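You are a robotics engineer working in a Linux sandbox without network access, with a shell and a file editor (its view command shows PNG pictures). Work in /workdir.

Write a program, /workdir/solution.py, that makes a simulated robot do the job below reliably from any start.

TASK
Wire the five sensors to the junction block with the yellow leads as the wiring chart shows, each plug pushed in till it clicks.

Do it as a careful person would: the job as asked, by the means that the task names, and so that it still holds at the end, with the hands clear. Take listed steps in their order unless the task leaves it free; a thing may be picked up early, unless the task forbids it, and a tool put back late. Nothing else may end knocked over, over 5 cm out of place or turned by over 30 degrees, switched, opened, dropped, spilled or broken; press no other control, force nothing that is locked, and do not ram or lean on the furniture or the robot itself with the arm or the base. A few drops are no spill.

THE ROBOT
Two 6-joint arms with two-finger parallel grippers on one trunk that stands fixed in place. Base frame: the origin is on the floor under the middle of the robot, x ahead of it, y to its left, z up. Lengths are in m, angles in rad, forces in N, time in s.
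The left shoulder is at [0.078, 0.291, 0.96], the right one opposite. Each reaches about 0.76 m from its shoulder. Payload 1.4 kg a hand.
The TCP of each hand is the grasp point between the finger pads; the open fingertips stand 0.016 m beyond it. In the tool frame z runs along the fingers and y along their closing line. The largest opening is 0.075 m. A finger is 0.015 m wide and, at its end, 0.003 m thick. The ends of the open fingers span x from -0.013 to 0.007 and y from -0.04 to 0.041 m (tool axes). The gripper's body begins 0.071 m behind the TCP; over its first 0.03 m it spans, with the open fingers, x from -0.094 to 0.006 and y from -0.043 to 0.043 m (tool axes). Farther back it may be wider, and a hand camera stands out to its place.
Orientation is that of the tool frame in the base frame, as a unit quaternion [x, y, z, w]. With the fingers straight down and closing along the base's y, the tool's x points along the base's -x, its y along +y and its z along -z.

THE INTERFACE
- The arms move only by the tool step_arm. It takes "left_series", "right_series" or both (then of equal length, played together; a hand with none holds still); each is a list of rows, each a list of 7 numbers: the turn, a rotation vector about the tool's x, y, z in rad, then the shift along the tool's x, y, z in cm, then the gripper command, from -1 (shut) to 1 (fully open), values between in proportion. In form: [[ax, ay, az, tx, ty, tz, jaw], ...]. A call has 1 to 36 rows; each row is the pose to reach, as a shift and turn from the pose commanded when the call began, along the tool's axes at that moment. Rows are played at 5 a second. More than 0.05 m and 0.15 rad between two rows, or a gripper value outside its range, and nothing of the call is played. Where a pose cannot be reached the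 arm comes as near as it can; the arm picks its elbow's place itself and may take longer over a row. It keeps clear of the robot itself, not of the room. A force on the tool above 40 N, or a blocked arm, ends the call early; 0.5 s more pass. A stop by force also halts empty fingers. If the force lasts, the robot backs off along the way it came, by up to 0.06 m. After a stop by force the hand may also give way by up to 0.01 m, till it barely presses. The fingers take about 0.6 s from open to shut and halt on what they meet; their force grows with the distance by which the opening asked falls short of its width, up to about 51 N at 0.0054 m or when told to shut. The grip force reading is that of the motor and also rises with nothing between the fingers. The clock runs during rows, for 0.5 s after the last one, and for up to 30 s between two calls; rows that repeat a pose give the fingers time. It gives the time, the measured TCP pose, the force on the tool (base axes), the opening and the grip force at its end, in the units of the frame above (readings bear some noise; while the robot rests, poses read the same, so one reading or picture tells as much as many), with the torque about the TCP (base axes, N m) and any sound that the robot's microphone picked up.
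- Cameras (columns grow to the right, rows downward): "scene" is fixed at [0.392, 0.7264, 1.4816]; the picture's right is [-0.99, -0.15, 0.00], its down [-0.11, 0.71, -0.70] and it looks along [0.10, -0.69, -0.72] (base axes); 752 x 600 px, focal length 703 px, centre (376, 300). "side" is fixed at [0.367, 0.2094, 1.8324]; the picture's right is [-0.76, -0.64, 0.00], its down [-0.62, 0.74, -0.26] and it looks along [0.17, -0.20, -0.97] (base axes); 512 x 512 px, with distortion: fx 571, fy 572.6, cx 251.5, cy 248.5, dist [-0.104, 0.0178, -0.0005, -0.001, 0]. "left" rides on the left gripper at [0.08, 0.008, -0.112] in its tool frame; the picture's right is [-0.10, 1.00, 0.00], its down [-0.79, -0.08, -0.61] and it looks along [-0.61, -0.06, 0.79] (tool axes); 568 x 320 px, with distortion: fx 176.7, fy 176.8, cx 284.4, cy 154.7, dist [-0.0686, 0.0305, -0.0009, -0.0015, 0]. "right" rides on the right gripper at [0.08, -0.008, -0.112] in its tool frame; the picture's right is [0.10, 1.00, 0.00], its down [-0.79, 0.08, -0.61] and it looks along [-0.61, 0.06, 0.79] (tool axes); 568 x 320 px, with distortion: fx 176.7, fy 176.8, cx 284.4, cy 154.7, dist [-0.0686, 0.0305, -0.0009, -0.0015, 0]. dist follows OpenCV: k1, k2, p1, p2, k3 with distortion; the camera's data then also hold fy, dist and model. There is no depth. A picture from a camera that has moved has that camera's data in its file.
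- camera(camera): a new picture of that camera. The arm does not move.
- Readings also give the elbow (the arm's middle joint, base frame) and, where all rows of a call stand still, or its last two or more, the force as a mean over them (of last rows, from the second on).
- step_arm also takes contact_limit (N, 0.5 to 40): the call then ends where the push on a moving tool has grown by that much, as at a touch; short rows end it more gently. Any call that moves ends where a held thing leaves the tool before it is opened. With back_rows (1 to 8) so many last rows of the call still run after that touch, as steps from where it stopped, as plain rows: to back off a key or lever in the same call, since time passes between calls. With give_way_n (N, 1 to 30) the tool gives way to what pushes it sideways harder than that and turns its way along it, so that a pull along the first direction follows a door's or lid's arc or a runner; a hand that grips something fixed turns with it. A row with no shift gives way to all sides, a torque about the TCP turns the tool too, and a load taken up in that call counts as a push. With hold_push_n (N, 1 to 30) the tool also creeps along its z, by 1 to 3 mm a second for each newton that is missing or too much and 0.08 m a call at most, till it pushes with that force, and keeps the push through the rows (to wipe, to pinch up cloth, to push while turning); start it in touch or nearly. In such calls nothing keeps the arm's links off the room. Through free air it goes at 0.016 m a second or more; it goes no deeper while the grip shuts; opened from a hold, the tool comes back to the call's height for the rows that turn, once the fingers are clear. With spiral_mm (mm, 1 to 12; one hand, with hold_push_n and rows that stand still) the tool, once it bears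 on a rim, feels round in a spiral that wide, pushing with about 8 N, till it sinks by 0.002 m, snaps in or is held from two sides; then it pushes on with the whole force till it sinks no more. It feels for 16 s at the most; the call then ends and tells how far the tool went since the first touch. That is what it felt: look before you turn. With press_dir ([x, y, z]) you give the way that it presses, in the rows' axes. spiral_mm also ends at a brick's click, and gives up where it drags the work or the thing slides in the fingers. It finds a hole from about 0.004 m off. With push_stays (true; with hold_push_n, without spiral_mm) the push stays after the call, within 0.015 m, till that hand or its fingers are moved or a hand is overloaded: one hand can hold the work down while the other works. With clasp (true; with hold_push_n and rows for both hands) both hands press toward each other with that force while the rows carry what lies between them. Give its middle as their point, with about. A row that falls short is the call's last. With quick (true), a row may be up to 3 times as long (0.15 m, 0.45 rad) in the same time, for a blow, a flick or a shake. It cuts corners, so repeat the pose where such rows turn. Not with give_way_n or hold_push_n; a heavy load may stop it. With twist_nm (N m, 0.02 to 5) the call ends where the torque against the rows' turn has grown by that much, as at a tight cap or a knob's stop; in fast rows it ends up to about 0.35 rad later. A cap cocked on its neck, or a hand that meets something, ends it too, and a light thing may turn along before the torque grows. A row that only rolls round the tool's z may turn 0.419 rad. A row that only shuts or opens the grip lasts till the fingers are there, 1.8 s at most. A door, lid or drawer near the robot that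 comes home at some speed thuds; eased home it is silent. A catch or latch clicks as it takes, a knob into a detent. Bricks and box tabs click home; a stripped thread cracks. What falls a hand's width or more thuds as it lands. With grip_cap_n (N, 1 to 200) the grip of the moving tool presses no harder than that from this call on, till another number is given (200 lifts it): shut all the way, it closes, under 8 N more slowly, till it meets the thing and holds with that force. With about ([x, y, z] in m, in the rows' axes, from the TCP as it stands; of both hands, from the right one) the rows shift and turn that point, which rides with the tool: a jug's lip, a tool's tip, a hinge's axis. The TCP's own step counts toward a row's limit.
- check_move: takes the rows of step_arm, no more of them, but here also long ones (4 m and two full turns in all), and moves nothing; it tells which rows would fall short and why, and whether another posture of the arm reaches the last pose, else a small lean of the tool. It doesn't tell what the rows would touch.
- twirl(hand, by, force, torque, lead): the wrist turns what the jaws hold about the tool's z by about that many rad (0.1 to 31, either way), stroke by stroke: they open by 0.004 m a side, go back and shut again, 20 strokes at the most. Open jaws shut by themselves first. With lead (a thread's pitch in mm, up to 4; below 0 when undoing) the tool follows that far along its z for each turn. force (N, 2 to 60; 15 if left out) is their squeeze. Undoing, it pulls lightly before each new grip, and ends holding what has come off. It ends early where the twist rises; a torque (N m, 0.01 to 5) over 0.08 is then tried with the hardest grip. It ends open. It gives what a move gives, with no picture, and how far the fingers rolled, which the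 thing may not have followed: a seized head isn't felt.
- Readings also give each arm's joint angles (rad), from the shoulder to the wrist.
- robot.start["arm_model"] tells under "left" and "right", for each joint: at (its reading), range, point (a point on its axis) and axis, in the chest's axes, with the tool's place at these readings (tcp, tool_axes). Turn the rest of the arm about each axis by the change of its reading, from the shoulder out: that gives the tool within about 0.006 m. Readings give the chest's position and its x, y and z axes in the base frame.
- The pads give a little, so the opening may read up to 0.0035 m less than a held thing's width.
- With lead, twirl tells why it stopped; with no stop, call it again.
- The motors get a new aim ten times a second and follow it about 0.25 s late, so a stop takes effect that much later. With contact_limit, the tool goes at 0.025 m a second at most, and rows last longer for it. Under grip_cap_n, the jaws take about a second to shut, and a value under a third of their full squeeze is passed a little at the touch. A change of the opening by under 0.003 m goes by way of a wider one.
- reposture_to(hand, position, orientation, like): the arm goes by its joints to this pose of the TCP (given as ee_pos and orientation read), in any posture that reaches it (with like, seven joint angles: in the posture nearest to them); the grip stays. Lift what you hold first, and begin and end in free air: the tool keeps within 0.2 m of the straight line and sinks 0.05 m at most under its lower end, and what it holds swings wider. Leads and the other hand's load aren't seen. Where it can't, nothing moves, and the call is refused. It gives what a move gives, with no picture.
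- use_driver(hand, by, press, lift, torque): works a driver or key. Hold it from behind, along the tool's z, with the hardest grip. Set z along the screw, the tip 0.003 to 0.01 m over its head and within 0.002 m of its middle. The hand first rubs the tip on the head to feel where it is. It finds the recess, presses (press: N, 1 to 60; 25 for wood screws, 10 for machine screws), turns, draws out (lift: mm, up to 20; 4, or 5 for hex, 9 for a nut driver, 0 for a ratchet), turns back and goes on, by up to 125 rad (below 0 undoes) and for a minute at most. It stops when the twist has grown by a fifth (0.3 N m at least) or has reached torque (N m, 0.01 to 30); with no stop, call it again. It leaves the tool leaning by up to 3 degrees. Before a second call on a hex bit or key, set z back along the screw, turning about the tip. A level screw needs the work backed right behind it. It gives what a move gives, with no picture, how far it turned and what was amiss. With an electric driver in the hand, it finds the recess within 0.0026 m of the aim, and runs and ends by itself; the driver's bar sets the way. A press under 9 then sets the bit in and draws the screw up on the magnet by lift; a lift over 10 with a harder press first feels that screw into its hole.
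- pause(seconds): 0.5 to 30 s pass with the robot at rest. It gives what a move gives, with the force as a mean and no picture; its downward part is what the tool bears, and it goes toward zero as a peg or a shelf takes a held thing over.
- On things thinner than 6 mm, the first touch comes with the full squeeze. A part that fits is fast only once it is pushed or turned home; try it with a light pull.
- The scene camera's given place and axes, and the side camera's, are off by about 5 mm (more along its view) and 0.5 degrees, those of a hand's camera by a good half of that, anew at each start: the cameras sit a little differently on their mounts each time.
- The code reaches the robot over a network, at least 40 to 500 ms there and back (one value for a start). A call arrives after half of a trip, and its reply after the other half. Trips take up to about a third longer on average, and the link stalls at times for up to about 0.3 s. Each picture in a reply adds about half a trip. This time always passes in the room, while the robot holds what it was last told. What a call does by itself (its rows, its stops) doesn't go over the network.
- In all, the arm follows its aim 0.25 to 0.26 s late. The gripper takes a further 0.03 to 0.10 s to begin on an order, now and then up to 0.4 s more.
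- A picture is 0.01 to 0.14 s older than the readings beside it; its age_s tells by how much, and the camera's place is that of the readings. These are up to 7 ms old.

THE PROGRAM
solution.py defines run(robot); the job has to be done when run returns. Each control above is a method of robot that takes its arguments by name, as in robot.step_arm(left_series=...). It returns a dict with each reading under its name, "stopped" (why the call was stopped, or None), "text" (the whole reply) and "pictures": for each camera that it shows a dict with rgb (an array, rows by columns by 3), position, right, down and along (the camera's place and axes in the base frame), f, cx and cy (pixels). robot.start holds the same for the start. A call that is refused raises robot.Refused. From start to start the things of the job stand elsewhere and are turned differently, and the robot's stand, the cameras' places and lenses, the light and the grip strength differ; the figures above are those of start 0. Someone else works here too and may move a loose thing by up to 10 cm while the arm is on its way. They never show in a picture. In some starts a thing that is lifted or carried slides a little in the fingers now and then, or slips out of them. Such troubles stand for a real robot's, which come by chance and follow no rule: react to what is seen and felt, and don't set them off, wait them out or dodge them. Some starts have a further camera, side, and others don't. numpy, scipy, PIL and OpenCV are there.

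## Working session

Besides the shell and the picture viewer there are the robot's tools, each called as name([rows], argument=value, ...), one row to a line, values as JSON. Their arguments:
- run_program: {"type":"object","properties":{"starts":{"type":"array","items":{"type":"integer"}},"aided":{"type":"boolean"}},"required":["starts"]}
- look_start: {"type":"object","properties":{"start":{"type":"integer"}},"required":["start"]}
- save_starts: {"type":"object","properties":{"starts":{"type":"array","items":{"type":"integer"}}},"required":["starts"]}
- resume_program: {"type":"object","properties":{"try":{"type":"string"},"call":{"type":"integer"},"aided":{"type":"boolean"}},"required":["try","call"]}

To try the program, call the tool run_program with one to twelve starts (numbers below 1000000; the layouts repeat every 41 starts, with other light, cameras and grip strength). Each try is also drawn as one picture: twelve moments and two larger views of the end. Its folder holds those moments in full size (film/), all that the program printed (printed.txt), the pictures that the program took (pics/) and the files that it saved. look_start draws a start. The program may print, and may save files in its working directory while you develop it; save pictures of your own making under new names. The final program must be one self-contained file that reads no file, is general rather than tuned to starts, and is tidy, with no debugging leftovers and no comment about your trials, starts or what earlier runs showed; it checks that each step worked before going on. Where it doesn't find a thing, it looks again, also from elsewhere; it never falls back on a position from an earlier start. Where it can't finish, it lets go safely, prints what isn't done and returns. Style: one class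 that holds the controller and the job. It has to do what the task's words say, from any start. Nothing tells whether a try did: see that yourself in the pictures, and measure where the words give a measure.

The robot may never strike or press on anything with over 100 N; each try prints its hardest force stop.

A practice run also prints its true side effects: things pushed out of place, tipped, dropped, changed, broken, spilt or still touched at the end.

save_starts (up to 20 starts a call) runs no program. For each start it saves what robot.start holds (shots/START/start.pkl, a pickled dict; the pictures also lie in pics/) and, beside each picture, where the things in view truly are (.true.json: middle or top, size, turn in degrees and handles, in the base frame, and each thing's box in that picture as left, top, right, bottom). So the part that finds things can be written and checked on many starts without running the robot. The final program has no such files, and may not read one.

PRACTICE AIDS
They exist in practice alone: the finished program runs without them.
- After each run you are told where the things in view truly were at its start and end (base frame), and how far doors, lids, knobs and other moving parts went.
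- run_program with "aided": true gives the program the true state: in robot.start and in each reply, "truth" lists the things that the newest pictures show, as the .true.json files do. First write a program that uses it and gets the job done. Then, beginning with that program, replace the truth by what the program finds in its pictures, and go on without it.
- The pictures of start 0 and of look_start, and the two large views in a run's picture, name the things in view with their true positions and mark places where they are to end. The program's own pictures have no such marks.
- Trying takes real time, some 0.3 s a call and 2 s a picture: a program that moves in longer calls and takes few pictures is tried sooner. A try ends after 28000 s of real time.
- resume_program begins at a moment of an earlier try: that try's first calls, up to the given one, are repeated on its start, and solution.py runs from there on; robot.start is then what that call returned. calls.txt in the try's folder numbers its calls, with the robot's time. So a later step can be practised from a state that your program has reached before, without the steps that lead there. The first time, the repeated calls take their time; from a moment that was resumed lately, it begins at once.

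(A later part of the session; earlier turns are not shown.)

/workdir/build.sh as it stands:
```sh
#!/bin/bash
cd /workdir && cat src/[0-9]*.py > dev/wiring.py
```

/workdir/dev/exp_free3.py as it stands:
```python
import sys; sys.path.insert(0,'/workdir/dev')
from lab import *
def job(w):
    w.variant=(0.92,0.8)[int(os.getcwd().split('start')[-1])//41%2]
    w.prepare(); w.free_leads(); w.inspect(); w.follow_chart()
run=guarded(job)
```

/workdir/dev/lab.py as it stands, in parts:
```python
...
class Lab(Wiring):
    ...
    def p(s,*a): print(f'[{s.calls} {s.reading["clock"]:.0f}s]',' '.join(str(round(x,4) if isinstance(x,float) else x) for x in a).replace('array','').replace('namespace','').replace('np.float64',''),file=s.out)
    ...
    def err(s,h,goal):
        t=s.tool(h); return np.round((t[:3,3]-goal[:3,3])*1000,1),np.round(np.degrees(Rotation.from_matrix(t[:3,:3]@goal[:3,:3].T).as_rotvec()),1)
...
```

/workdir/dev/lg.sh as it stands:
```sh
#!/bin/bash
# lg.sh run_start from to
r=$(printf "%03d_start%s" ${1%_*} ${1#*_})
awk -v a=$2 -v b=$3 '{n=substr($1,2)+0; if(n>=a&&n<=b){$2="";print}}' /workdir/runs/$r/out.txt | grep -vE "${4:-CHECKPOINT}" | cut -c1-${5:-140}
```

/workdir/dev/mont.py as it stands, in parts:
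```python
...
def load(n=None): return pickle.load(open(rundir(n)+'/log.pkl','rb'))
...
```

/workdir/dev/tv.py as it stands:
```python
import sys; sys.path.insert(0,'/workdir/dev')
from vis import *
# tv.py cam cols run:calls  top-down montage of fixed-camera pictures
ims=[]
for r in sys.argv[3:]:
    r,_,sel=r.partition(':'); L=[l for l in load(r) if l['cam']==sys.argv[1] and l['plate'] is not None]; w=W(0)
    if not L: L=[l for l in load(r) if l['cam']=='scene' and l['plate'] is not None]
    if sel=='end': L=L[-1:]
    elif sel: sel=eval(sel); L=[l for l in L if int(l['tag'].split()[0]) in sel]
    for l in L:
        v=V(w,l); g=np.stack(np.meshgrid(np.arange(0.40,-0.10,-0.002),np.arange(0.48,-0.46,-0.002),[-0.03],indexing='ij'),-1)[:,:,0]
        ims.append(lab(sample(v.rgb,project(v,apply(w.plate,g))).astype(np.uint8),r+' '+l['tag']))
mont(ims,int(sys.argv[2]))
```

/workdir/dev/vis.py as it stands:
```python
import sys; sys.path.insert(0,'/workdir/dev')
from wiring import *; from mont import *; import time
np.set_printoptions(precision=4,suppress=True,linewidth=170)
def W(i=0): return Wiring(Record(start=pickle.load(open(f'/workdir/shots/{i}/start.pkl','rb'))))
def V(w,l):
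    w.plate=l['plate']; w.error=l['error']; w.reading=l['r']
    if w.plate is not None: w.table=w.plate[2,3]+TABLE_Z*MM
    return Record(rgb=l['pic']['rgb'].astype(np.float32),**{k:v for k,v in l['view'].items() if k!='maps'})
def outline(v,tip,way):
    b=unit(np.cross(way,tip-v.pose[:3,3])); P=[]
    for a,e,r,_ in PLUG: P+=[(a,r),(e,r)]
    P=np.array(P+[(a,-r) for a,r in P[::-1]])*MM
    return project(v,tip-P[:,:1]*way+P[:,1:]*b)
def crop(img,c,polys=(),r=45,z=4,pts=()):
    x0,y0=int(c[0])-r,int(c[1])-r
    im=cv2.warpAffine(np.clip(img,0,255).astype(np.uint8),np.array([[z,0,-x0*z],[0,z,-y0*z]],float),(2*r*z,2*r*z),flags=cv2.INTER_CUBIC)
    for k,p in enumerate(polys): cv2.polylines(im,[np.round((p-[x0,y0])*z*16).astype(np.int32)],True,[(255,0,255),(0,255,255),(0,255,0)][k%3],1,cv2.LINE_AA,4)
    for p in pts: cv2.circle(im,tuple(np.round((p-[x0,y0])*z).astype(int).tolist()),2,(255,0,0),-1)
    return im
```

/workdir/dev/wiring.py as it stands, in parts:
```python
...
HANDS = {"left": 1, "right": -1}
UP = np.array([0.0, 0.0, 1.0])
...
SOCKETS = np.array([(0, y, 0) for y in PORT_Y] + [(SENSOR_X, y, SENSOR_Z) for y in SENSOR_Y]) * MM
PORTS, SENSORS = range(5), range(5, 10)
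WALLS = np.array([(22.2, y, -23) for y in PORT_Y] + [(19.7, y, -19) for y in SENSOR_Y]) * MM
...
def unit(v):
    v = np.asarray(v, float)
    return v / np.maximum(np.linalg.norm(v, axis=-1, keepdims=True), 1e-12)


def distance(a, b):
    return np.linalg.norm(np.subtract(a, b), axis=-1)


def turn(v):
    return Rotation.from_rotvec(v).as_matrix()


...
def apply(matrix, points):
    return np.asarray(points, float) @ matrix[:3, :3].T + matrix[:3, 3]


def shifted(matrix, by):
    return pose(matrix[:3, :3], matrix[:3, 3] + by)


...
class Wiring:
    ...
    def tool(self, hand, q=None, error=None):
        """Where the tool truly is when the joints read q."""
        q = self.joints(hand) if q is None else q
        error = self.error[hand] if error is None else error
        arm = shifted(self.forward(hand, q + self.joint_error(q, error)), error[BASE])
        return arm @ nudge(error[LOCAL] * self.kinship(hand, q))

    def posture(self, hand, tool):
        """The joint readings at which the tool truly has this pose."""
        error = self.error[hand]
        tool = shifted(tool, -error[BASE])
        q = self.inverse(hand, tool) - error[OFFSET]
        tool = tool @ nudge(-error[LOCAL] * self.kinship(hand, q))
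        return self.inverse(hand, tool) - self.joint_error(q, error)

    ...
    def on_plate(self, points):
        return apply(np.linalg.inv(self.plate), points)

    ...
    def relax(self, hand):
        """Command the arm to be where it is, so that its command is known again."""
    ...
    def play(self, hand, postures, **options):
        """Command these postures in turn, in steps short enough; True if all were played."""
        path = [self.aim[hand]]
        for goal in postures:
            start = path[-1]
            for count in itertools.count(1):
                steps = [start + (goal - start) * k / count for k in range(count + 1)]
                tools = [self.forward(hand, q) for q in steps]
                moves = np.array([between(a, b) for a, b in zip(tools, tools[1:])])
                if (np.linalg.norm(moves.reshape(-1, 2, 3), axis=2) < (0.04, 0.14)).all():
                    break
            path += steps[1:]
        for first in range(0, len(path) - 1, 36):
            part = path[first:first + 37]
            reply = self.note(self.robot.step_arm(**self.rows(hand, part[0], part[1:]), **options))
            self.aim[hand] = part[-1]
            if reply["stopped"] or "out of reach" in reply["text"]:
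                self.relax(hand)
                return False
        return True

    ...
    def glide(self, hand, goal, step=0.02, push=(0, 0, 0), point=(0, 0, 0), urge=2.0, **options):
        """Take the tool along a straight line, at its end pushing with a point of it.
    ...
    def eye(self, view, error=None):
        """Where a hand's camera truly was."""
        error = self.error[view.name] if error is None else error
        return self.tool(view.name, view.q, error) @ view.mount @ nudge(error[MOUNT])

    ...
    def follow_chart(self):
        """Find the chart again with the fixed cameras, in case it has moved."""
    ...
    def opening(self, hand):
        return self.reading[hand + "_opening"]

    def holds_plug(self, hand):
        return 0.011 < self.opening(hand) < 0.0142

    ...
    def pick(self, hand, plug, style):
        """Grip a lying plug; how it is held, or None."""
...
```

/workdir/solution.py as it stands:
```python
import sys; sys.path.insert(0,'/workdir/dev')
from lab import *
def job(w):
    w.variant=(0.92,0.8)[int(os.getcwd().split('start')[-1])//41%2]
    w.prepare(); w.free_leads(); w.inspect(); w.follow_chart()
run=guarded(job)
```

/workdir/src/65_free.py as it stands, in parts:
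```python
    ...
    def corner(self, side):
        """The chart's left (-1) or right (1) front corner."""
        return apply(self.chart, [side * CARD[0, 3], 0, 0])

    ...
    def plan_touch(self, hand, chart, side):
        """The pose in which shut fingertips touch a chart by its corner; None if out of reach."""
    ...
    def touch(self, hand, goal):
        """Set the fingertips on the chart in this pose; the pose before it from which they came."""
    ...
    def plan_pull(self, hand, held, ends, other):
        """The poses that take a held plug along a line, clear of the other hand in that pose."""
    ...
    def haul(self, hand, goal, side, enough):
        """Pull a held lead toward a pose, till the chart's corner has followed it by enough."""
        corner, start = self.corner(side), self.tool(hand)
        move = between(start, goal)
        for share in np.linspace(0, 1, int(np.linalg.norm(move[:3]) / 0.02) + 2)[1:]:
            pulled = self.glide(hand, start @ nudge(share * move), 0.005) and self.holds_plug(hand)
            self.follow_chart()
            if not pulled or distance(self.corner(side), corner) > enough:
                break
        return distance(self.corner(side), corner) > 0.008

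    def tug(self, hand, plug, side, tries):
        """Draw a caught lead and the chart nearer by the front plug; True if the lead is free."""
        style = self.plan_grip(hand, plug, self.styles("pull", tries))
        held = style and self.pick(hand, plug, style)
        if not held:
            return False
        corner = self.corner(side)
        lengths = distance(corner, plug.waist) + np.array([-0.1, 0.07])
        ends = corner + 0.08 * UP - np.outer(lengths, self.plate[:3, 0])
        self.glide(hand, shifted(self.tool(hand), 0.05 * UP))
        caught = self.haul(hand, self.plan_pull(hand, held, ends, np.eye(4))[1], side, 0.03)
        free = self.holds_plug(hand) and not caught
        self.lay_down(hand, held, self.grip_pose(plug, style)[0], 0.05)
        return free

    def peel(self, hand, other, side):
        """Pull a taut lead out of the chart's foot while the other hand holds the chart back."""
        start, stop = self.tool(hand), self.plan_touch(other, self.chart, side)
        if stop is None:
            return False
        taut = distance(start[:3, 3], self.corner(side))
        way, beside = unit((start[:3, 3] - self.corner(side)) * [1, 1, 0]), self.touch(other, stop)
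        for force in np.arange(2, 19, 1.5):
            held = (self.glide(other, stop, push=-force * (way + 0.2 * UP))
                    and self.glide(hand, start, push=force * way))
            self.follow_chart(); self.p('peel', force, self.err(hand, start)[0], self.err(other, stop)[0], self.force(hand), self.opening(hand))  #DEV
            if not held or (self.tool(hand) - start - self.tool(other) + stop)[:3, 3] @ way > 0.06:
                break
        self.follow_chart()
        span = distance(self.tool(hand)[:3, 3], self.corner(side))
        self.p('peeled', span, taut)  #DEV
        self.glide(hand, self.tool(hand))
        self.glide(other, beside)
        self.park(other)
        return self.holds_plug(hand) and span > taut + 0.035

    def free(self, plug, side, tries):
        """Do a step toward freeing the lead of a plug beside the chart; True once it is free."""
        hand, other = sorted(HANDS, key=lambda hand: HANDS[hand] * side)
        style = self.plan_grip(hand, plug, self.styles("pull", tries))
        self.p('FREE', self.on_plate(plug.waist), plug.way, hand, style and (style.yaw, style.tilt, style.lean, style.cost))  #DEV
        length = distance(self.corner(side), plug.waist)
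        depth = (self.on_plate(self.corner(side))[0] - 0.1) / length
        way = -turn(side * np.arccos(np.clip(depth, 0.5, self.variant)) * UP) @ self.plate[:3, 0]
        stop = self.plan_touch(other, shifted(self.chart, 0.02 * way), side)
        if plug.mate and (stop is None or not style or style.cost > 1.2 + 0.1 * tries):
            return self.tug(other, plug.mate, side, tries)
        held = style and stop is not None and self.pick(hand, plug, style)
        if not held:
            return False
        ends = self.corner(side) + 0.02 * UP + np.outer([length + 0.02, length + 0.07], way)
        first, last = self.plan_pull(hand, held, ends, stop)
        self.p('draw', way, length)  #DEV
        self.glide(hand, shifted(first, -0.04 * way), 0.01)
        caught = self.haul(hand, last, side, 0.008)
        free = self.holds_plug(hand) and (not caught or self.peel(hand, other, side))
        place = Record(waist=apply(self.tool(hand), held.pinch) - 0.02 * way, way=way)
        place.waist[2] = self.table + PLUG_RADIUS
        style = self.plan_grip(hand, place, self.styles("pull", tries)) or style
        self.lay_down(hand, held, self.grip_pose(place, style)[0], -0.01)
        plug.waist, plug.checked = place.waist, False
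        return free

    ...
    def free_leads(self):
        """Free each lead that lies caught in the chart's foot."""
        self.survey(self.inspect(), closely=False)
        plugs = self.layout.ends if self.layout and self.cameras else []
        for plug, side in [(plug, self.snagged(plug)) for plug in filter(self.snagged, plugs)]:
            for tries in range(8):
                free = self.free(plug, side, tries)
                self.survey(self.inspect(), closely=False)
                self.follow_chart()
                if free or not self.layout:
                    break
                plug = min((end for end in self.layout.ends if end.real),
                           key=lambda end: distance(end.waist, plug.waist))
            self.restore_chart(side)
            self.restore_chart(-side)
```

run_program(starts=[4,45,15,56,19,60,17], aided=true)

```text
start 4: the program ran to its end; ended at 607 s after 372 calls; force stops 0; side effects: none; picture: runs/035_start4/film.png
truly, at the start (base frame, m): sensor lead middle [0.488, 0.157, 0.743]; sensor plug middle [0.494, 0.43, 0.747], turned 6.0 degrees; sensor plug middle [0.486, -0.115, 0.747], turned 19.0 degrees; sensor lead middle [0.51, -0.017, 0.744]; sensor plug middle [0.463, 0.255, 0.747], turned -82.0 degrees; sensor plug middle [0.547, -0.291, 0.747], turned 8.0 degrees; sensor lead middle [0.581, 0.063, 0.743]; sensor plug middle [0.584, 0.341, 0.747], turned 0.0 degrees; sensor plug middle [0.578, -0.214, 0.747], turned 0.0 degrees; sensor lead middle [0.609, 0.152, 0.743]; sensor plug middle [0.623, 0.429, 0.747], turned -2.0 degrees; sensor plug middle [0.594, -0.124, 0.747], turned -3.0 degrees; sensor lead middle [0.676, 0.181, 0.745]; sensor plug middle [0.649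, 0.457, 0.747], turned 6.0 degrees; sensor plug middle [0.699, -0.093, 0.747], turned -179.0 degrees; foot bush middle [0.397, -0.458, 0.755], turned 180.0 degrees
truly, at the end (base frame, m): sensor lead middle [0.498, 0.16, 0.743]; sensor plug middle [0.495, 0.432, 0.747], turned 41.0 degrees; sensor plug middle [0.485, -0.114, 0.747], turned 13.0 degrees; sensor lead middle [0.525, 0.013, 0.744]; sensor plug middle [0.517, 0.29, 0.747], turned -171.0 degrees; sensor plug middle [0.548, -0.263, 0.747], turned 8.0 degrees; sensor lead middle [0.577, 0.063, 0.743]; sensor plug middle [0.584, 0.341, 0.747], turned 10.0 degrees; sensor plug middle [0.578, -0.214, 0.747], turned 9.0 degrees; sensor lead middle [0.604, 0.155, 0.743]; sensor plug middle [0.62, 0.43, 0.747], turned 13.0 degrees; sensor plug middle [0.595, -0.12, 0.747], turned 4.0 degrees; sensor lead middle [0.658, 0.188, 0.748]; sensor plug middle [0.652, 0.432, 0.747], turned -175.0 degrees; sensor plug middle [0.809, -0.017, 0.748], turned 42.0 degrees; foot bush middle [0.397, -0.503, 0.755], turned 180.0 degrees

start 45: the program ran to its end; ended at 457 s after 283 calls; force stops 0; side effects: none; picture: runs/035_start45/film.png
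truly, at the start (base frame, m): sensor lead middle [0.488, 0.157, 0.743]; sensor plug middle [0.494, 0.43, 0.747], turned 6.0 degrees; sensor plug middle [0.486, -0.115, 0.747], turned 19.0 degrees; sensor lead middle [0.51, -0.017, 0.744]; sensor plug middle [0.463, 0.255, 0.747], turned -82.0 degrees; sensor plug middle [0.547, -0.291, 0.747], turned 8.0 degrees; sensor lead middle [0.581, 0.063, 0.743]; sensor plug middle [0.584, 0.341, 0.747], turned 0.0 degrees; sensor plug middle [0.578, -0.214, 0.747], turned 0.0 degrees; sensor lead middle [0.609, 0.152, 0.743]; sensor plug middle [0.623, 0.429, 0.747], turned -2.0 degrees; sensor plug middle [0.594, -0.124, 0.747], turned -3.0 degrees; sensor lead middle [0.676, 0.181, 0.745]; sensor plug middle [0.649, 0.457, 0.747], turned 6.0 degrees; sensor plug middle [0.699, -0.093, 0.747], turned -179.0 degrees; foot bush middle [0.397, -0.458, 0.755], turned 180.0 degrees
truly, at the end (base frame, m): sensor lead middle [0.488, 0.157, 0.743]; sensor plug middle [0.494, 0.43, 0.747], turned 6.0 degrees; sensor plug middle [0.486, -0.115, 0.747], turned 19.0 degrees; sensor lead middle [0.51, -0.017, 0.744]; sensor plug middle [0.463, 0.255, 0.747], turned -82.0 degrees; sensor plug middle [0.547, -0.291, 0.747], turned 8.0 degrees; sensor lead middle [0.581, 0.063, 0.743]; sensor plug middle [0.584, 0.341, 0.747], turned 2.0 degrees; sensor plug middle [0.578, -0.214, 0.747], turned 1.0 degrees; sensor lead middle [0.605, 0.152, 0.743]; sensor plug middle [0.623, 0.429, 0.747], turned 9.0 degrees; sensor plug middle [0.594, -0.124, 0.747], turned 5.0 degrees; sensor lead middle [0.67, 0.18, 0.745]; sensor plug middle [0.658, 0.449, 0.747], turned 15.0 degrees; sensor plug middle [0.759, -0.073, 0.747], turned -76.0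 degrees; foot bush middle [0.397, -0.503, 0.755], turned 180.0 degrees

start 15: the program ran to its end; ended at 923 s after 700 calls; force stops 0; side effects: none; picture: runs/035_start15/film.png
truly, at the start (base frame, m): sensor lead middle [0.475, 0.039, 0.744]; sensor plug middle [0.49, 0.315, 0.747], turned -95.0 degrees; sensor plug middle [0.47, -0.237, 0.747], turned -1.0 degrees; sensor lead middle [0.515, 0.101, 0.743]; sensor plug middle [0.471, 0.375, 0.747], turned 9.0 degrees; sensor plug middle [0.559, -0.172, 0.747], turned 10.0 degrees; sensor lead middle [0.493, 0.113, 0.745]; sensor plug middle [0.532, 0.387, 0.747], turned -3.0 degrees; sensor plug middle [0.464, -0.161, 0.747], turned -96.0 degrees; sensor lead middle [0.632, -0.132, 0.743]; sensor plug middle [0.635, 0.144, 0.747], turned -5.0 degrees; sensor plug middle [0.633, -0.409, 0.747], turned -7.0 degrees; sensor lead middle [0.674, -0.059, 0.745]; sensor plug middle [0.731, 0.211, 0.747], turned -7.0 degrees; sensor plug middle [0.605, -0.327, 0.747], turned -108.0 degrees
truly, at the end (base frame, m): sensor lead middle [0.475, 0.039, 0.744]; sensor plug middle [0.49, 0.315, 0.747], turned -97.0 degrees; sensor plug middle [0.47, -0.237, 0.747], turned -1.0 degrees; sensor lead middle [0.532, 0.107, 0.743]; sensor plug middle [0.471, 0.375, 0.747], turned 27.0 degrees; sensor plug middle [0.62, -0.152, 0.747], turned 12.0 degrees; sensor lead middle [0.492, 0.113, 0.745]; sensor plug middle [0.532, 0.387, 0.747], turned -3.0 degrees; sensor plug middle [0.464, -0.161, 0.747], turned -24.0 degrees; sensor lead middle [0.615, -0.136, 0.743]; sensor plug middle [0.583, 0.135, 0.747], turned -8.0 degrees; sensor plug middle [0.633, -0.411, 0.747], turned 2.0 degrees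; sensor lead middle [0.66, -0.047, 0.747]; sensor plug middle [0.817, 0.168, 0.747], turned -129.0 degrees; sensor plug middle [0.564, -0.292, 0.747], turned -23.0 degrees; pump cover middle [0.1, 0.815, 0.747], turned -5.0 degrees

start 56: the program ran to its end; ended at 927 s after 766 calls; force stops 0; side effects: none; picture: runs/035_start56/film.png
truly, at the start (base frame, m): sensor lead middle [0.475, 0.039, 0.744]; sensor plug middle [0.49, 0.315, 0.747], turned -95.0 degrees; sensor plug middle [0.469, -0.237, 0.747], turned -1.0 degrees; sensor lead middle [0.515, 0.101, 0.743]; sensor plug middle [0.471, 0.374, 0.747], turned 9.0 degrees; sensor plug middle [0.559, -0.172, 0.747], turned 10.0 degrees; sensor lead middle [0.493, 0.113, 0.745]; sensor plug middle [0.532, 0.387, 0.747], turned -3.0 degrees; sensor plug middle [0.464, -0.161, 0.747], turned -96.0 degrees; sensor lead middle [0.632, -0.133, 0.743]; sensor plug middle [0.635, 0.144, 0.747], turned -5.0 degrees; sensor plug middle [0.633, -0.409, 0.747], turned -7.0 degrees; sensor lead middle [0.674, -0.059, 0.745]; sensor plug middle [0.731, 0.211, 0.747], turned -7.0 degrees; sensor plug middle [0.605, -0.328, 0.747], turned -108.0 degrees; foot bush middle [0.397, -0.558, 0.755], turned 180.0 degrees
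truly, at the end (base frame, m): sensor lead middle [0.475, 0.039, 0.744]; sensor plug middle [0.49, 0.315, 0.747], turned -91.0 degrees; sensor plug middle [0.47, -0.238, 0.747], turned 6.0 degrees; sensor lead middle [0.496, 0.101, 0.743]; sensor plug middle [0.471, 0.374, 0.747], turned 10.0 degrees; sensor plug middle [0.53, -0.17, 0.747], turned 16.0 degrees; sensor lead middle [0.492, 0.113, 0.746]; sensor plug middle [0.532, 0.387, 0.747], turned -5.0 degrees; sensor plug middle [0.465, -0.162, 0.747], turned -14.0 degrees; sensor lead middle [0.586, -0.159, 0.743]; sensor plug middle [0.538, 0.1, 0.747], turned -15.0 degrees; sensor plug middle [0.643, -0.424, 0.747], turned 6.0 degrees; sensor lead middle [0.663, -0.055, 0.748]; sensor plug middle [0.819, 0.154, 0.747], turned 142.0 degrees; sensor plug middle [0.592, -0.275, 0.747], turned 119.0 degrees

start 19: the program ran to its end; ended at 743 s after 286 calls; force stops 0; side effects: none; picture: runs/035_start19/film.png
truly, at the start (base frame, m): sensor lead middle [0.392, -0.011, 0.745]; sensor plug middle [0.375, 0.264, 0.747], turned -177.0 degrees; sensor plug middle [0.393, -0.288, 0.747], turned -3.0 degrees; sensor lead middle [0.401, 0.063, 0.745]; sensor plug middle [0.396, 0.34, 0.747], turned -175.0 degrees; sensor plug middle [0.383, -0.213, 0.747], turned -13.0 degrees; sensor lead middle [0.466, 0.097, 0.743]; sensor plug middle [0.436, 0.372, 0.747], turned 7.0 degrees; sensor plug middle [0.496, -0.179, 0.747], turned 7.0 degrees; sensor lead middle [0.424, -0.032, 0.743]; sensor plug middle [0.41, 0.245, 0.747], turned 6.0 degrees; sensor plug middle [0.438, -0.309, 0.747], turned 4.0 degrees; sensor lead middle [0.594, 0.073, 0.744]; sensor plug middle [0.642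, 0.346, 0.747], turned -12.0 degrees; sensor plug middle [0.547, -0.2, 0.747], turned 171.0 degrees; wiring chart middle [0.678, 0.006, 0.873], turned -92.0 degrees
truly, at the end (base frame, m): sensor lead middle [0.392, -0.011, 0.745]; sensor plug middle [0.375, 0.264, 0.747], turned -177.0 degrees; sensor plug middle [0.393, -0.288, 0.747], turned -3.0 degrees; sensor lead middle [0.401, 0.063, 0.745]; sensor plug middle [0.396, 0.34, 0.747], turned -175.0 degrees; sensor plug middle [0.383, -0.213, 0.747], turned -13.0 degrees; sensor lead middle [0.466, 0.097, 0.743]; sensor plug middle [0.436, 0.372, 0.747], turned 7.0 degrees; sensor plug middle [0.496, -0.179, 0.747], turned 7.0 degrees; sensor lead middle [0.424, -0.032, 0.743]; sensor plug middle [0.41, 0.245, 0.747], turned 6.0 degrees; sensor plug middle [0.438, -0.309, 0.747], turned 4.0 degrees; sensor lead middle [0.599, 0.066, 0.747]; sensor plug middle [0.643, 0.303, 0.75], turned -127.0 degrees; sensor plug middle [0.555, -0.194, 0.747], turned 6.0 degrees; foot bush middle [0.297, -0.558, 0.755], turned 180.0 degrees

start 60: the program ran to its end; ended at 540 s after 257 calls; force stops 0; side effects: none; picture: runs/035_start60/film.png
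truly, at the start (base frame, m): sensor lead middle [0.392, -0.011, 0.745]; sensor plug middle [0.375, 0.264, 0.747], turned -177.0 degrees; sensor plug middle [0.393, -0.288, 0.747], turned -3.0 degrees; sensor lead middle [0.401, 0.063, 0.745]; sensor plug middle [0.396, 0.34, 0.747], turned -175.0 degrees; sensor plug middle [0.383, -0.213, 0.747], turned -13.0 degrees; sensor lead middle [0.466, 0.097, 0.743]; sensor plug middle [0.436, 0.372, 0.747], turned 7.0 degrees; sensor plug middle [0.496, -0.179, 0.747], turned 7.0 degrees; sensor lead middle [0.424, -0.032, 0.743]; sensor plug middle [0.41, 0.245, 0.747], turned 6.0 degrees; sensor plug middle [0.438, -0.309, 0.747], turned 4.0 degrees; sensor lead middle [0.594, 0.073, 0.744]; sensor plug middle [0.642, 0.346, 0.747], turned -12.0 degrees; sensor plug middle [0.547, -0.2, 0.747], turned 171.0 degrees; foot bush middle [0.297, -0.558, 0.755], turned 180.0 degrees
truly, at the end (base frame, m): sensor lead middle [0.392, -0.011, 0.745]; sensor plug middle [0.375, 0.264, 0.747], turned -177.0 degrees; sensor plug middle [0.393, -0.288, 0.747], turned -3.0 degrees; sensor lead middle [0.401, 0.063, 0.745]; sensor plug middle [0.396, 0.34, 0.747], turned -175.0 degrees; sensor plug middle [0.383, -0.213, 0.747], turned -13.0 degrees; sensor lead middle [0.466, 0.097, 0.743]; sensor plug middle [0.436, 0.372, 0.747], turned 7.0 degrees; sensor plug middle [0.496, -0.179, 0.747], turned 7.0 degrees; sensor lead middle [0.424, -0.032, 0.743]; sensor plug middle [0.41, 0.245, 0.747], turned 6.0 degrees; sensor plug middle [0.438, -0.309, 0.747], turned 4.0 degrees; sensor lead middle [0.591, 0.066, 0.746]; sensor plug middle [0.585, 0.311, 0.748], turned -129.0 degrees; sensor plug middle [0.551, -0.198, 0.747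], turned 4.0 degrees; foot bush middle [0.297, -0.558, 0.755], turned 180.0 degrees

start 17: the program ran to its end; ended at 197 s after 78 calls; force stops 0; side effects: none; picture: runs/035_start17/film.png
truly, at the start (base frame, m): sensor lead middle [0.365, 0.17, 0.743]; sensor plug middle [0.378, 0.446, 0.747], turned 51.0 degrees; sensor plug middle [0.362, -0.106, 0.747], turned 5.0 degrees; sensor lead middle [0.38, 0.084, 0.743]; sensor plug middle [0.39, 0.36, 0.747], turned -7.0 degrees; sensor plug middle [0.384, -0.193, 0.747], turned -3.0 degrees; sensor lead middle [0.438, 0.162, 0.743]; sensor plug middle [0.453, 0.438, 0.747], turned -3.0 degrees; sensor plug middle [0.424, -0.115, 0.747], turned 3.0 degrees; sensor lead middle [0.407, 0.082, 0.747]; sensor plug middle [0.464, 0.353, 0.747], turned 173.0 degrees; sensor plug middle [0.337, -0.184, 0.747], turned -10.0 degrees; sensor lead middle [0.532, -0.006, 0.743]; sensor plug middle [0.487, 0.268, 0.747], turned 12.0 degrees; sensor plug middle [0.583, -0.278, 0.747], turned 12.0 degrees; wiring chart middle [0.676, 0.114, 0.873], turned -101.0 degrees
truly, at the end (base frame, m): sensor lead middle [0.365, 0.17, 0.743]; sensor plug middle [0.378, 0.446, 0.747], turned 31.0 degrees; sensor plug middle [0.362, -0.106, 0.747], turned 4.0 degrees; sensor lead middle [0.38, 0.084, 0.743]; sensor plug middle [0.39, 0.36, 0.747], turned -5.0 degrees; sensor plug middle [0.384, -0.193, 0.747], turned -3.0 degrees; sensor lead middle [0.439, 0.162, 0.743]; sensor plug middle [0.453, 0.439, 0.747], turned 1.0 degrees; sensor plug middle [0.424, -0.115, 0.747], turned 29.0 degrees; sensor lead middle [0.407, 0.082, 0.747]; sensor plug middle [0.464, 0.353, 0.747], turned 173.0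 degrees; sensor plug middle [0.34, -0.185, 0.747], turned -8.0 degrees; sensor lead middle [0.443, 0.029, 0.747]; sensor plug middle [0.482, 0.299, 0.747], turned 1.0 degrees; sensor plug middle [0.313, -0.201, 0.753], turned -141.0 degrees; guide bush middle [0.247, -0.548, 0.753], turned 180.0 degrees
```

```bash
cd /workdir; for r in 35_4 35_15 35_19; do echo == $r; dev/lg.sh $r 28 215 'CHECKPOINT|calibrate|look|pick fit|landed|gentle|survey' 130 | awk '/follow/{f=$0;next}{if(f)print f;f="";print}' | head -42; done
```

```text
== 35_4
[38  shut 0.0127 52.6 [ 3.4 1.4 -6. ] [ 0.3 -0.9 -0.2]
[40  plan pull [0. 0. 0. 0.8863 0.0069]
[103  follow [ -17. 24. -100.] 0.77
[103  FREE [ 0.3012 -0.1443 -0.0255] [ 0.3593 -0.9332 0. ] right ((-0.75), -0.8, (0.38), (2.3924581400350013))
[116  shut 0.0122 48.2 [ 3.4 1.2 -4.2] [ 0.1 -0.7 -0. ]
[118  plan pull [ 0. 0.3 0. 0.877 -0.0038]
[185  follow [ -35. 42. -191.] 0.75
[185  FREE [ 0.2972 -0.1063 -0.0255] [ 0.6144 -0.789 0. ] right None
[192  follow [ -35. 42. -190.] 0.75
[192  FREE [ 0.2972 -0.1063 -0.0255] [ 0.6144 -0.789 0. ] right None
[203  shut 0.013 50.2 [ 2.7 -0.6 -4.2] [ 0.1 -0.3 0.3]
[205  plan pull [ 0.4 0.3 -0.6 0.8651 -0.0013]
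== 35_15
[28  FREE [ 0.3188 0.2186 -0.0255] [0.0926 0.9957 0. ] left ((0.75), -0.8, (-0.38), (2.3924581400350013))
[39  shut 0.0125 44.9 [ 1.8 -0.1 -0.3] [ 0.1 -0.6 -0. ]
[41  plan pull [ 0. 0. -0.3 0.89 0.0333]
[118  follow [-16. -14. 90.] 0.75
[118  FREE [ 0.32 0.1898 -0.0255] [0.1613 0.9869 0. ] left ((0.75), -0.8, (-0.38), (2.3924581400350013))
[129  shut 0.0125 47.7 [-1.4 -0.3 -2.5] [-0.4 0.4 0.2]
[131  plan pull [0. 0. 0. 0.8851 0.0193]
== 35_19
[28  FREE [ 0.3269 0.3496 -0.0255] [0.1524 0.9883 0. ] left ((0.0), 0, (-0.26), (0.39))
[37  shut 0.0128 45.1 [-0.8 -0.7 0.8] [-0. -0.1 0.5]
[38  plan pull [ 0. 0.3 -0.3 0.0662 0.0276]
[38  draw [-0.9214 0.3887 0. ] 0.1291
[49  follow [-4. 3. 34.] 0.69
[49  peel 2.0 [-1.5 0.9 -0.8] [-1.8 1.9 0.6] [ 1.4 -0.1 -0.2] 0.0128
[53  follow [-2. 1. 34.] 0.69
[53  peel 3.5 [-2.2 1.3 -1.7] [ 1.3 -2. 0.6] [ 1.9 -2.3 -0.1] 0.0128
[57  follow [-1. 2. 32.] 0.69
[57  peel 5.0 [-1.8 1.2 -1.4] [ 2.5 -2. 0.6] [ 2.2 -1.8 -0.7] 0.0128
[61  follow [-0. 1. 30.] 0.69
[61  peel 6.5 [-2. 1.6 -1.1] [ 4. -2.9 1.6] [-1.1 -2. -0.3] 0.0128
[65  follow [-0. 1. 31.] 0.69
[65  peel 8.0 [-2.5 1.9 -0.9] [ 4.4 -4.2 0.9] [ 4.7 -2.5 -1.3] 0.0128
[69  follow [ 0. 1. 31.] 0.69
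[69  peel 9.5 [-4.2 2.5 -2. ] [ 5.2 -5.4 0.8] [ 6.3 -1.9 -1.5] 0.0128
[73  follow [ 0. 1. 31.] 0.69
[73  peel 11.0 [-4.2 3.6 -2.4] [ 6.1 -6.1 0.4] [ 7. -2.8 -2.5] 0.0128
[77  follow [ 2. 1. 30.] 0.69
[77  peel 12.5 [-4.4 4.3 -2.3] [ 8. -7.1 -0.1] [ 7.3 -2.4 -1.3] 0.0128
[81  follow [ 5. -1. 41.] 0.69
[81  peel 14.0 [-5.1 4.7 -2.8] [ 9.7 -9.8 0.5] [ 8.9 -4.2 -2.2] 0.0128
[82  >> step_arm stopped in row 3 (right hand): the arm was blocked (hand on something outside); the commanded pose is now the mea
[85  follow [ 6. -1. 50.] 0.69
[85  peel 15.5 [ 4.9 1.6 -1.7] [ 4.8 -4.4 4.3] [ 1.3 -0.5 -1.3] 0.0128
[87  follow [ 6. -1. 50.] 0.69
[87  peeled 0.1221 0.1171
[100  follow [14. -9. 14.] 0.71
[100  FREE [ 0.3351 0.3109 -0.0255] [-0.7871 0.6168 0. ] left ((0.0), -0.55, (0.0), (0.55))
[117  follow [14. -9. 14.] 0.71
[117  FREE [ 0.3351 0.3106 -0.0255] [-0.7831 0.6219 0. ] left ((0.0), -0.55, (-0.13), (0.7450000000000001))
[134  follow [14. -9. 14.] 0.71
[134  FREE [ 0.3354 0.3103 -0.0255] [-0.7811 0.6243 0. ] left ((0.0), -0.55, (0.0), (0.55))
[151  follow [14. -9. 14.] 0.71
[151  FREE [ 0.1219 0.3819 -0.0255] [-0.0991 0.9951 0. ] left ((0.0), 0, (0.0), (0.0))
[164  shut 0.008 0.2 [61. -7.1 1.3] [ -1.3 -12.9 -0.9]
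[183  follow [14. -9. 14.] 0.71
[183  FREE [ 0.1239 0.3774 -0.0255] [-0.1325 0.9912 0. ] left ((0.0), 0, (0.0), (0.0))
[194  high [60.5 -7.1 2.6] [ -1.6 -13.3 -0.5]
[199  shut 0.007 0.1 [60.5 -8.4 3.5] [ -1.6 -12.9 -0.9]
```

```bash
cd /workdir; for r in 35_60 35_17; do echo == $r; dev/lg.sh $r 28 215 'CHECKPOINT|calibrate|look|pick fit|landed|gentle|survey|follow' 130 | head -32; done; grep -m1 blocked runs/035_start19/out.txt; python dev/tv.py side 3 '35_19:[80,81,99,100]' '35_60:range(78,84)' '35_4:[102,184]' '35_15:[116,117]'
```

```text
== 35_60
[28  FREE [ 0.3294 0.3469 -0.0255] [0.1838 0.983 0. ] left ((0.0), 0, (-0.26), (0.39))
[37  shut 0.0129 44.8 [ 0.3 1.4 -0.6] [ 0. -0.3 0.4]
[38  plan pull [ 0. 0. -0.3 0.0615 0.0319]
[38  draw [-0.7974 0.6034 0. ] 0.1281
[49  peel 2.0 [-1. 1.2 -0.1] [-0.8 2.9 3.7] [-2. -1.3 -0.1] 0.0129
[53  peel 3.5 [-1.5 1.4 -1.7] [2.1 1.1 4.5] [ 0.6 -1.2 -0.3] 0.0129
[57  peel 5.0 [-2.1 1.7 -1.7] [2.5 1. 4.1] [ 2.8 -1.7 -1.5] 0.0129
[61  peel 6.5 [-3.3 2.1 -1.9] [ 3.1 -0.3 3.6] [ 6.2 -3.1 -1.4] 0.0129
[65  peel 8.0 [-3.9 3. -1.7] [ 3.5 -1.2 3.4] [ 4.8 -2.8 -1.5] 0.0129
[69  peel 9.5 [-4. 4. -1.7] [ 4.9 -2.1 2.7] [ 5.6 -3.1 -2.2] 0.0129
[73  peel 11.0 [-3.9 4.9 -1.6] [ 6.2 -3.9 3.2] [ 6.6 -4.1 -2.1] 0.0129
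[74  >> step_arm stopped in row 3 (right hand): the arm was blocked (hand on something outside); the commanded pose is now the mea
[77  peel 12.5 [ 3.3 0.4 -0.7] [3.2 1.3 8.9] [-0.3 -0.4 -1.7] 0.0129
[79  peeled 0.1199 0.1188
[92  FREE [ 0.2827 0.3148 -0.0255] [-0.6571 0.7538 0. ] left ((0.0), -0.3, (0.0), (0.3))
[102  high [ 35.8 -21.7 19.3] [-3.2 -7.7 -1.9]
[107  shut 0.0089 0.0 [ 34.9 -24.5 17.1] [-3.5 -7.2 -2. ]
[115  FREE [ 0.2823 0.3135 -0.0255] [-0.6354 0.7722 0. ] left ((0.0), -0.3, (-0.13), (0.495))
[125  high [ 35.6 -22.5 22.2] [-3.2 -8. -2.3]
[130  shut 0.0083 0.1 [ 34.9 -24.1 20.9] [-3.4 -7.5 -2.4]
[138  FREE [ 0.2823 0.3154 -0.0255] [-0.653 0.7574 0. ] left ((0.0), -0.3, (0.0), (0.3))
[148  high [ 33.2 -22.3 17.6] [-3.4 -7.3 -1.7]
[153  shut 0.0083 0.1 [ 32.5 -24. 13.4] [-3.2 -6.5 -2.2]
[161  FREE [ 0.2822 0.3141 -0.0255] [-0.64 0.7684 0. ] left ((0.0), -0.3, (0.0), (0.3))
[171  high [ 35.1 -21.9 15.6] [-3.3 -7.3 -2.2]
[176  shut 0.0086 0.1 [ 35.2 -24. 18.8] [-3.5 -7.4 -2.4]
[184  FREE [ 0.279 0.3133 -0.0255] [-0.6431 0.7658 0. ] left ((0.0), -0.3, (0.0), (0.3))
[194  high [ 33.7 -22. 16.8] [-3.3 -6.8 -2.1]
[199  shut 0.0073 0.0 [ 35.5 -23.2 19.6] [-3.4 -7.4 -1.9]
[207  FREE [ 0.2795 0.3146 -0.0255] [-0.6567 0.7541 0. ] left ((0.0), -0.3, (0.0), (0.3))
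== 35_17
[34  stretch right True [46. 51.]
[35  chart [ 0.3199 0.0452 -0.1966] 0.5997 [4.5217 7.448 ] [4 3 2 1 0] [2 4 0 3 1]
[36  FREE [ 0.3186 -0.3609 -0.0255] [ 0.1858 -0.9826 0. ] right ((0.0), 0, (0.0), (0.0))
[46  shut 0.0124 42.5 [-3.6 -0.6 -3. ] [-0.2 1.1 0.1]
[47  plan pull [ 0. -0.6 0. 0.0789 0.0066]
[47  draw [-0.8745 -0.485 0. ] 0.2041
[82 163s]    >> step_arm stopped in row 3 (right hand): the arm was blocked (hand on something outside); the commanded pose is now the measured one
```

View /workdir/tmp/m.png

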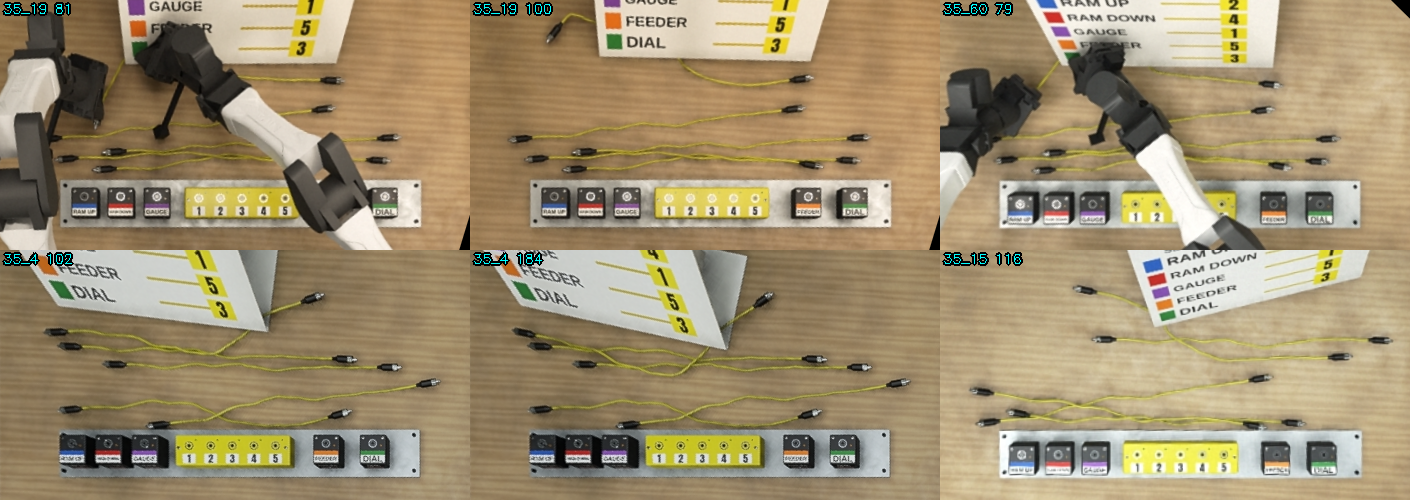

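```bash
cd /workdir; sed -n '/def plan_stop/,/def next_plugs/p' src_bak_033/70_job.py | grep -E '"""|def '; for r in 33_45 33_4 32_4; do echo == $r; dev/lg.sh $r 28 140 'CHECKPOINT|calibrate|look|pick fit|landed|gentle|survey|follow' 150 | head -16; done;  dev/lg.sh 34_15 90 140 'CHECKPOINT|calibrate|look|pick fit|landed|gentle|survey|follow' 150
```

```text
    def plan_stop(self, hand, corner):
        """The pose in which shut fingers lie across the chart's edge by this corner, or None."""
    def plan_pull(self, hand, held, ends, other):
        """The poses that take a held plug along a line, clear of the other hand in that pose."""
    def tug(self, hand, other, held, length):
        """Tug a held cable so far that a chart on it comes within the other hand's reach.
        """
    def strip(self, hand, other, held, length):
        """Pull a held cable sideways out of the chart's foot while the other hand stops the chart.
        """
    def free(self, plug, socket, tries):
        """Free a lead from the chart's foot. None if there is no way to, else whether it worked."""
    def next_plugs(self):
== 33_45
[37  shut 0.0132 31.9 [ 4. 0.9 -5.2] [ 0.4 -0.8 0.2]
[38  plan pull 0.9
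[41  tug 0.025 [-0.0303 0.0117 0. ] 0.0132
[41  plan pull 9.47
[48  stop [ 9.8 -9.8 27.9] [-2.1 -3.7 -0.5] [-6.2 1.1 7.6]
[51  >> step_arm stopped in row 5 (right hand): the force on the tool passed its limit at 40 N (the readings are from after the stop); the commanded p
[53  strip [ 18.7 -4.8 -20.3] [8.7 0.6 1.4] [ 10.9 -14.2 33.7] [ -0. -27. 0.] 0.013
[55  >> step_arm stopped in row 4 (right hand): the force on the tool passed its limit at 40 N (the readings are from after the stop); the commanded p
[61  plan pull 0.6
[64  tug 0.025 [-0.0184 0.0044 0. ] 0.0125
[64  plan pull 10.99
[69  >> step_arm left hand out of reach, approached as far as the arm can: row 11 (row 11: the arm would meet the other arm; short by 0.003 m and 0.0 
[78  plan pull 0.6
[81  tug 0.025 [-0.0084 0.0027 0. ] 0.0125
[81  freed True [0.5057 0.0275 0.7422]
== 33_4
[36  >> step_arm stopped in row 3 (right hand): the held thing left the tool; the commanded pose is now the measured one
[37  shut 0.0081 0.0 [8.9 1.9 6.3] [ 0.8 -2.2 0.4]
[42  FREE [ 0.2982 -0.1747 -0.0255] right ((-0.25), -0.8, (0.38))
[50  FREE [ 0.3019 -0.1755 -0.0255] right ((-0.5), -0.8, (0.38))
[68  shut 0.0122 37.8 [ 4.5 1.8 -2.1] [ 0.5 -1.4 0.2]
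[69  plan pull 0.9
[72  tug 0.025 [-0.0503 0.0197 0. ] 0.0117
[72  plan pull 9.35
[77  >> step_arm stopped in row 10 (right hand): the force on the tool passed its limit at 40 N (the readings are from after the stop); the commanded 
[84  plan pull 0.6
[87  tug 0.025 [-0.0575 0.0174 0. ] 0.0112
[87  plan pull 7.71
[88  >> step_arm stopped in row 7 (right hand): the held thing left the tool; the commanded pose is now the measured one
[91  >> step_arm left hand out of reach, approached as far as the arm can: row 17 (row 17: joint 6 at its end (1 is at the shoulder); short by 0.01 m 
[93  >> step_arm left hand out of reach, approached as far as the arm can: row 1 (row 1: joint 6 at its end (1 is at the shoulder); short by 0.018 m a
[96  plan pull 0.6
== 32_4
[36  shut 0.0127 49.0 [ 2.3 1.8 -3.8] [ 0.1 -0.7 0.2]
[44  FREE [ 0.2412 -0.1722 -0.0255] right (yaw=(0.0), tilt=-0.55, lean=(0.13), back=0.017, radius=0.0065, toe=0.0033000000000000004, cost=(0.745000000
[55  shut 0.0122 53.4 [ 0.8 1. -5.2] [ 0.3 -0.3 -0.1]
[63  FREE [ 0.1791 -0.2057 -0.0255] right (yaw=(0.0), tilt=0, lean=(0.26), back=0.036, radius=0.0065, toe=-0.0, cost=(0.39))
[72  shut 0.0122 53.0 [0.2 0.2 0.7] [-0.1 -0.1 0.1]
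[73  plan pull 0.9
[75  test pull 0.03 0.0002 True
[91  pull 0.225 [21.7 12.1 -3.4] [ 7.5 4.8 -4.9] [-11.6 -38.3 10. ] [ 8. -53. 167.] 0.0125
[94  pull 0.24 [22.3 13.2 -4.1] [ 6.9 6.3 -4.2] [-13.5 -43.4 10.2] [ 9. -58. 189.] 0.0125
[97  pull 0.255 [21.4 12.9 -4.2] [ 7. 4.4 -5.2] [-12.9 -43.3 10.7] [ 10. -58. 187.] 0.0125
[100  pull 0.27 [23.8 12.1 -4.1] [ 5.8 5.2 -7.1] [-13. -44.2 11.1] [ 14. -59. 207.] 0.0125
[103  pull 0.285 [21.5 11.2 -3.6] [ 6.7 5.3 -5. ] [-13. -45.1 11.8] [ 16. -59. 210.] 0.0125
[106  pull 0.3 [24.6 11.3 -1.8] [ 6.1 5.5 -4.8] [-13.4 -46.4 12.2] [ 17. -60. 218.] 0.0125
[109  pull 0.315 [22.5 10.4 -0.8] [ 5.2 4.8 -6.1] [-13.1 -46.4 12.5] [ 19. -59. 225.] 0.0125
[112  pull 0.33 [26.6 12.4 -1.5] [ 6.9 6.2 -7.3] [-13.7 -48.7 13.1] [ 19. -62. 233.] 0.0125
[115  pull 0.345 [27.8 12.9 -1.2] [ 6.9 6.7 -6.9] [-14.8 -51.5 14. ] [ 21. -64. 245.] 0.0125
```

```bash
cd /workdir; python dev/tv.py scene 3 '32_4:range(26,77)' '32_45:range(26,78)'
```

```text
(no output)
```

View /workdir/tmp/m.png

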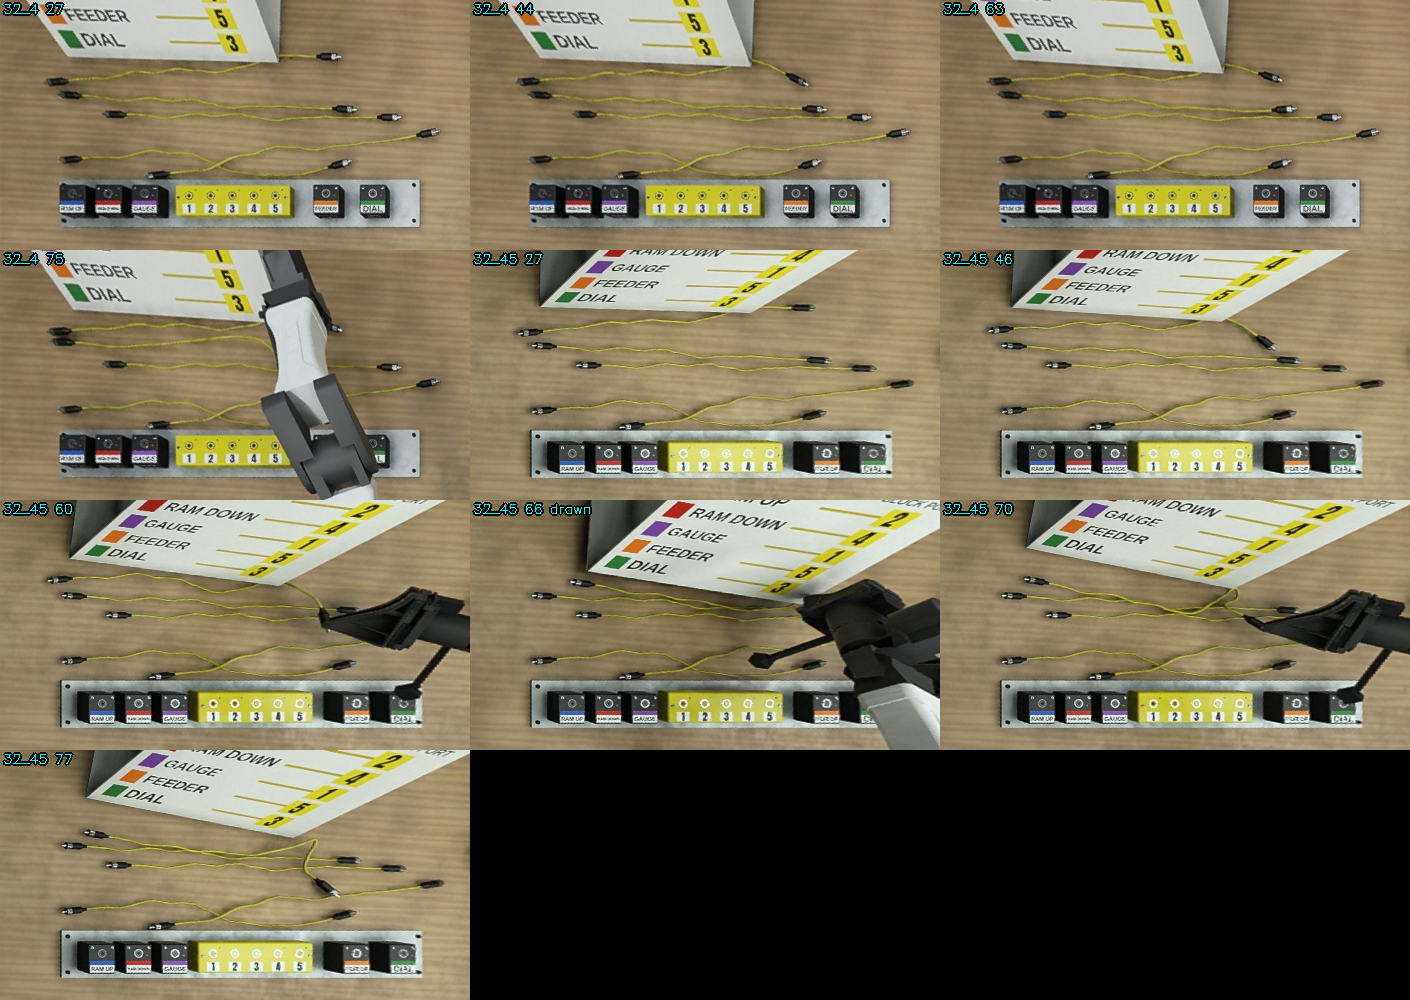

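```bash
cd /workdir; cp src/65_free.py dev/free_035.py; python - <<'E'
import sys; sys.path.insert(0,'dev'); from ed import *
sub('20','''                self.relax(hand)
                return False
''','''                for stopped in HANDS if reply["stopped"] else [hand]:
                    self.relax(stopped)
                return False
''')
cut('65','    def tug(','    def peel','')
cut('65','        way, beside = unit(','        self.follow_chart()\n        span','''        way, beside = unit(start[:3, 3] - self.corner(side)), self.touch(other, stop)
        for force in np.arange(2, 24, 1.5):
            held = self.lean(other, stop, -force * way) and self.lean(hand, start, force * way)
            self.follow_chart(); self.p('peel', force, self.err(hand, start)[0], self.err(other, stop)[0], self.force(hand), self.opening(hand), np.abs(list(self.load.values())).max(1))  #DEV
            if not held or (self.tool(hand) - start - self.tool(other) + stop)[:3, 3] @ way > 0.06:
                break
''')
sub('65','    def peel','''    def lean(self, hand, goal, push):
        """Stay in a pose and push so, or as hard as the wrist can without counting as blocked."""
        strain = self.strain(hand, self.posture(hand, goal), push, np.zeros(3))
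        return self.glide(hand, goal, push=push * min(1, 0.16 / np.abs(strain).max()), urge=1)

    def peel''')
cut('65','        length = distance(self.corner(side), plug.waist)\n','        place = Record(waist=apply','''        held = style and self.pick(hand, plug, style)
        if not held:
            return False
        length, firm = distance(self.corner(side), plug.waist), style.cost < 0.9 + 0.1 * tries
        depth = (self.on_plate(self.corner(side))[0] - 0.1) / length
        angle = np.arccos(np.clip(depth, 0.5, self.variant[0] if firm else 0.7))
        way = -turn(side * angle * UP) @ self.plate[:3, 0]
        rising = unit(way + (self.variant[1] if firm else 0.1) * UP)
        stop = self.plan_touch(other, shifted(self.chart, 0.02 * way), side)
        ends = self.corner(side) + np.outer([length + 0.02, length + 0.07], rising)
        first, last = self.plan_pull(hand, held, ends, np.eye(4) if stop is None or not firm else stop)
        self.p('draw', way, length, firm)  #DEV
        self.glide(hand, shifted(first, -0.02 * rising), 0.01)
        free = firm and (not self.haul(hand, last, side, 0.008) or self.peel(hand, other, side))
        free = free and self.holds_plug(hand)
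''')
sub('65','apply(self.tool(hand), held.pinch) - 0.02 * way','apply(self.tool(hand), held.pinch)')
sub('65','''        if stop is None:
            return False
        taut''','''        if stop is None or not self.holds_plug(hand):
            return False
        taut''')
sub('65','range(8)','range(5)')
sub('dev/exp_free3.py','(0.92,0.8)','((0.92,0.5),(0.99,0.3),(0.99,0.55))')
sub('dev/exp_free3.py','%2]','%3]')
E
./build.sh; cp dev/exp_free3.py solution.py
```

```text
(no output)
```

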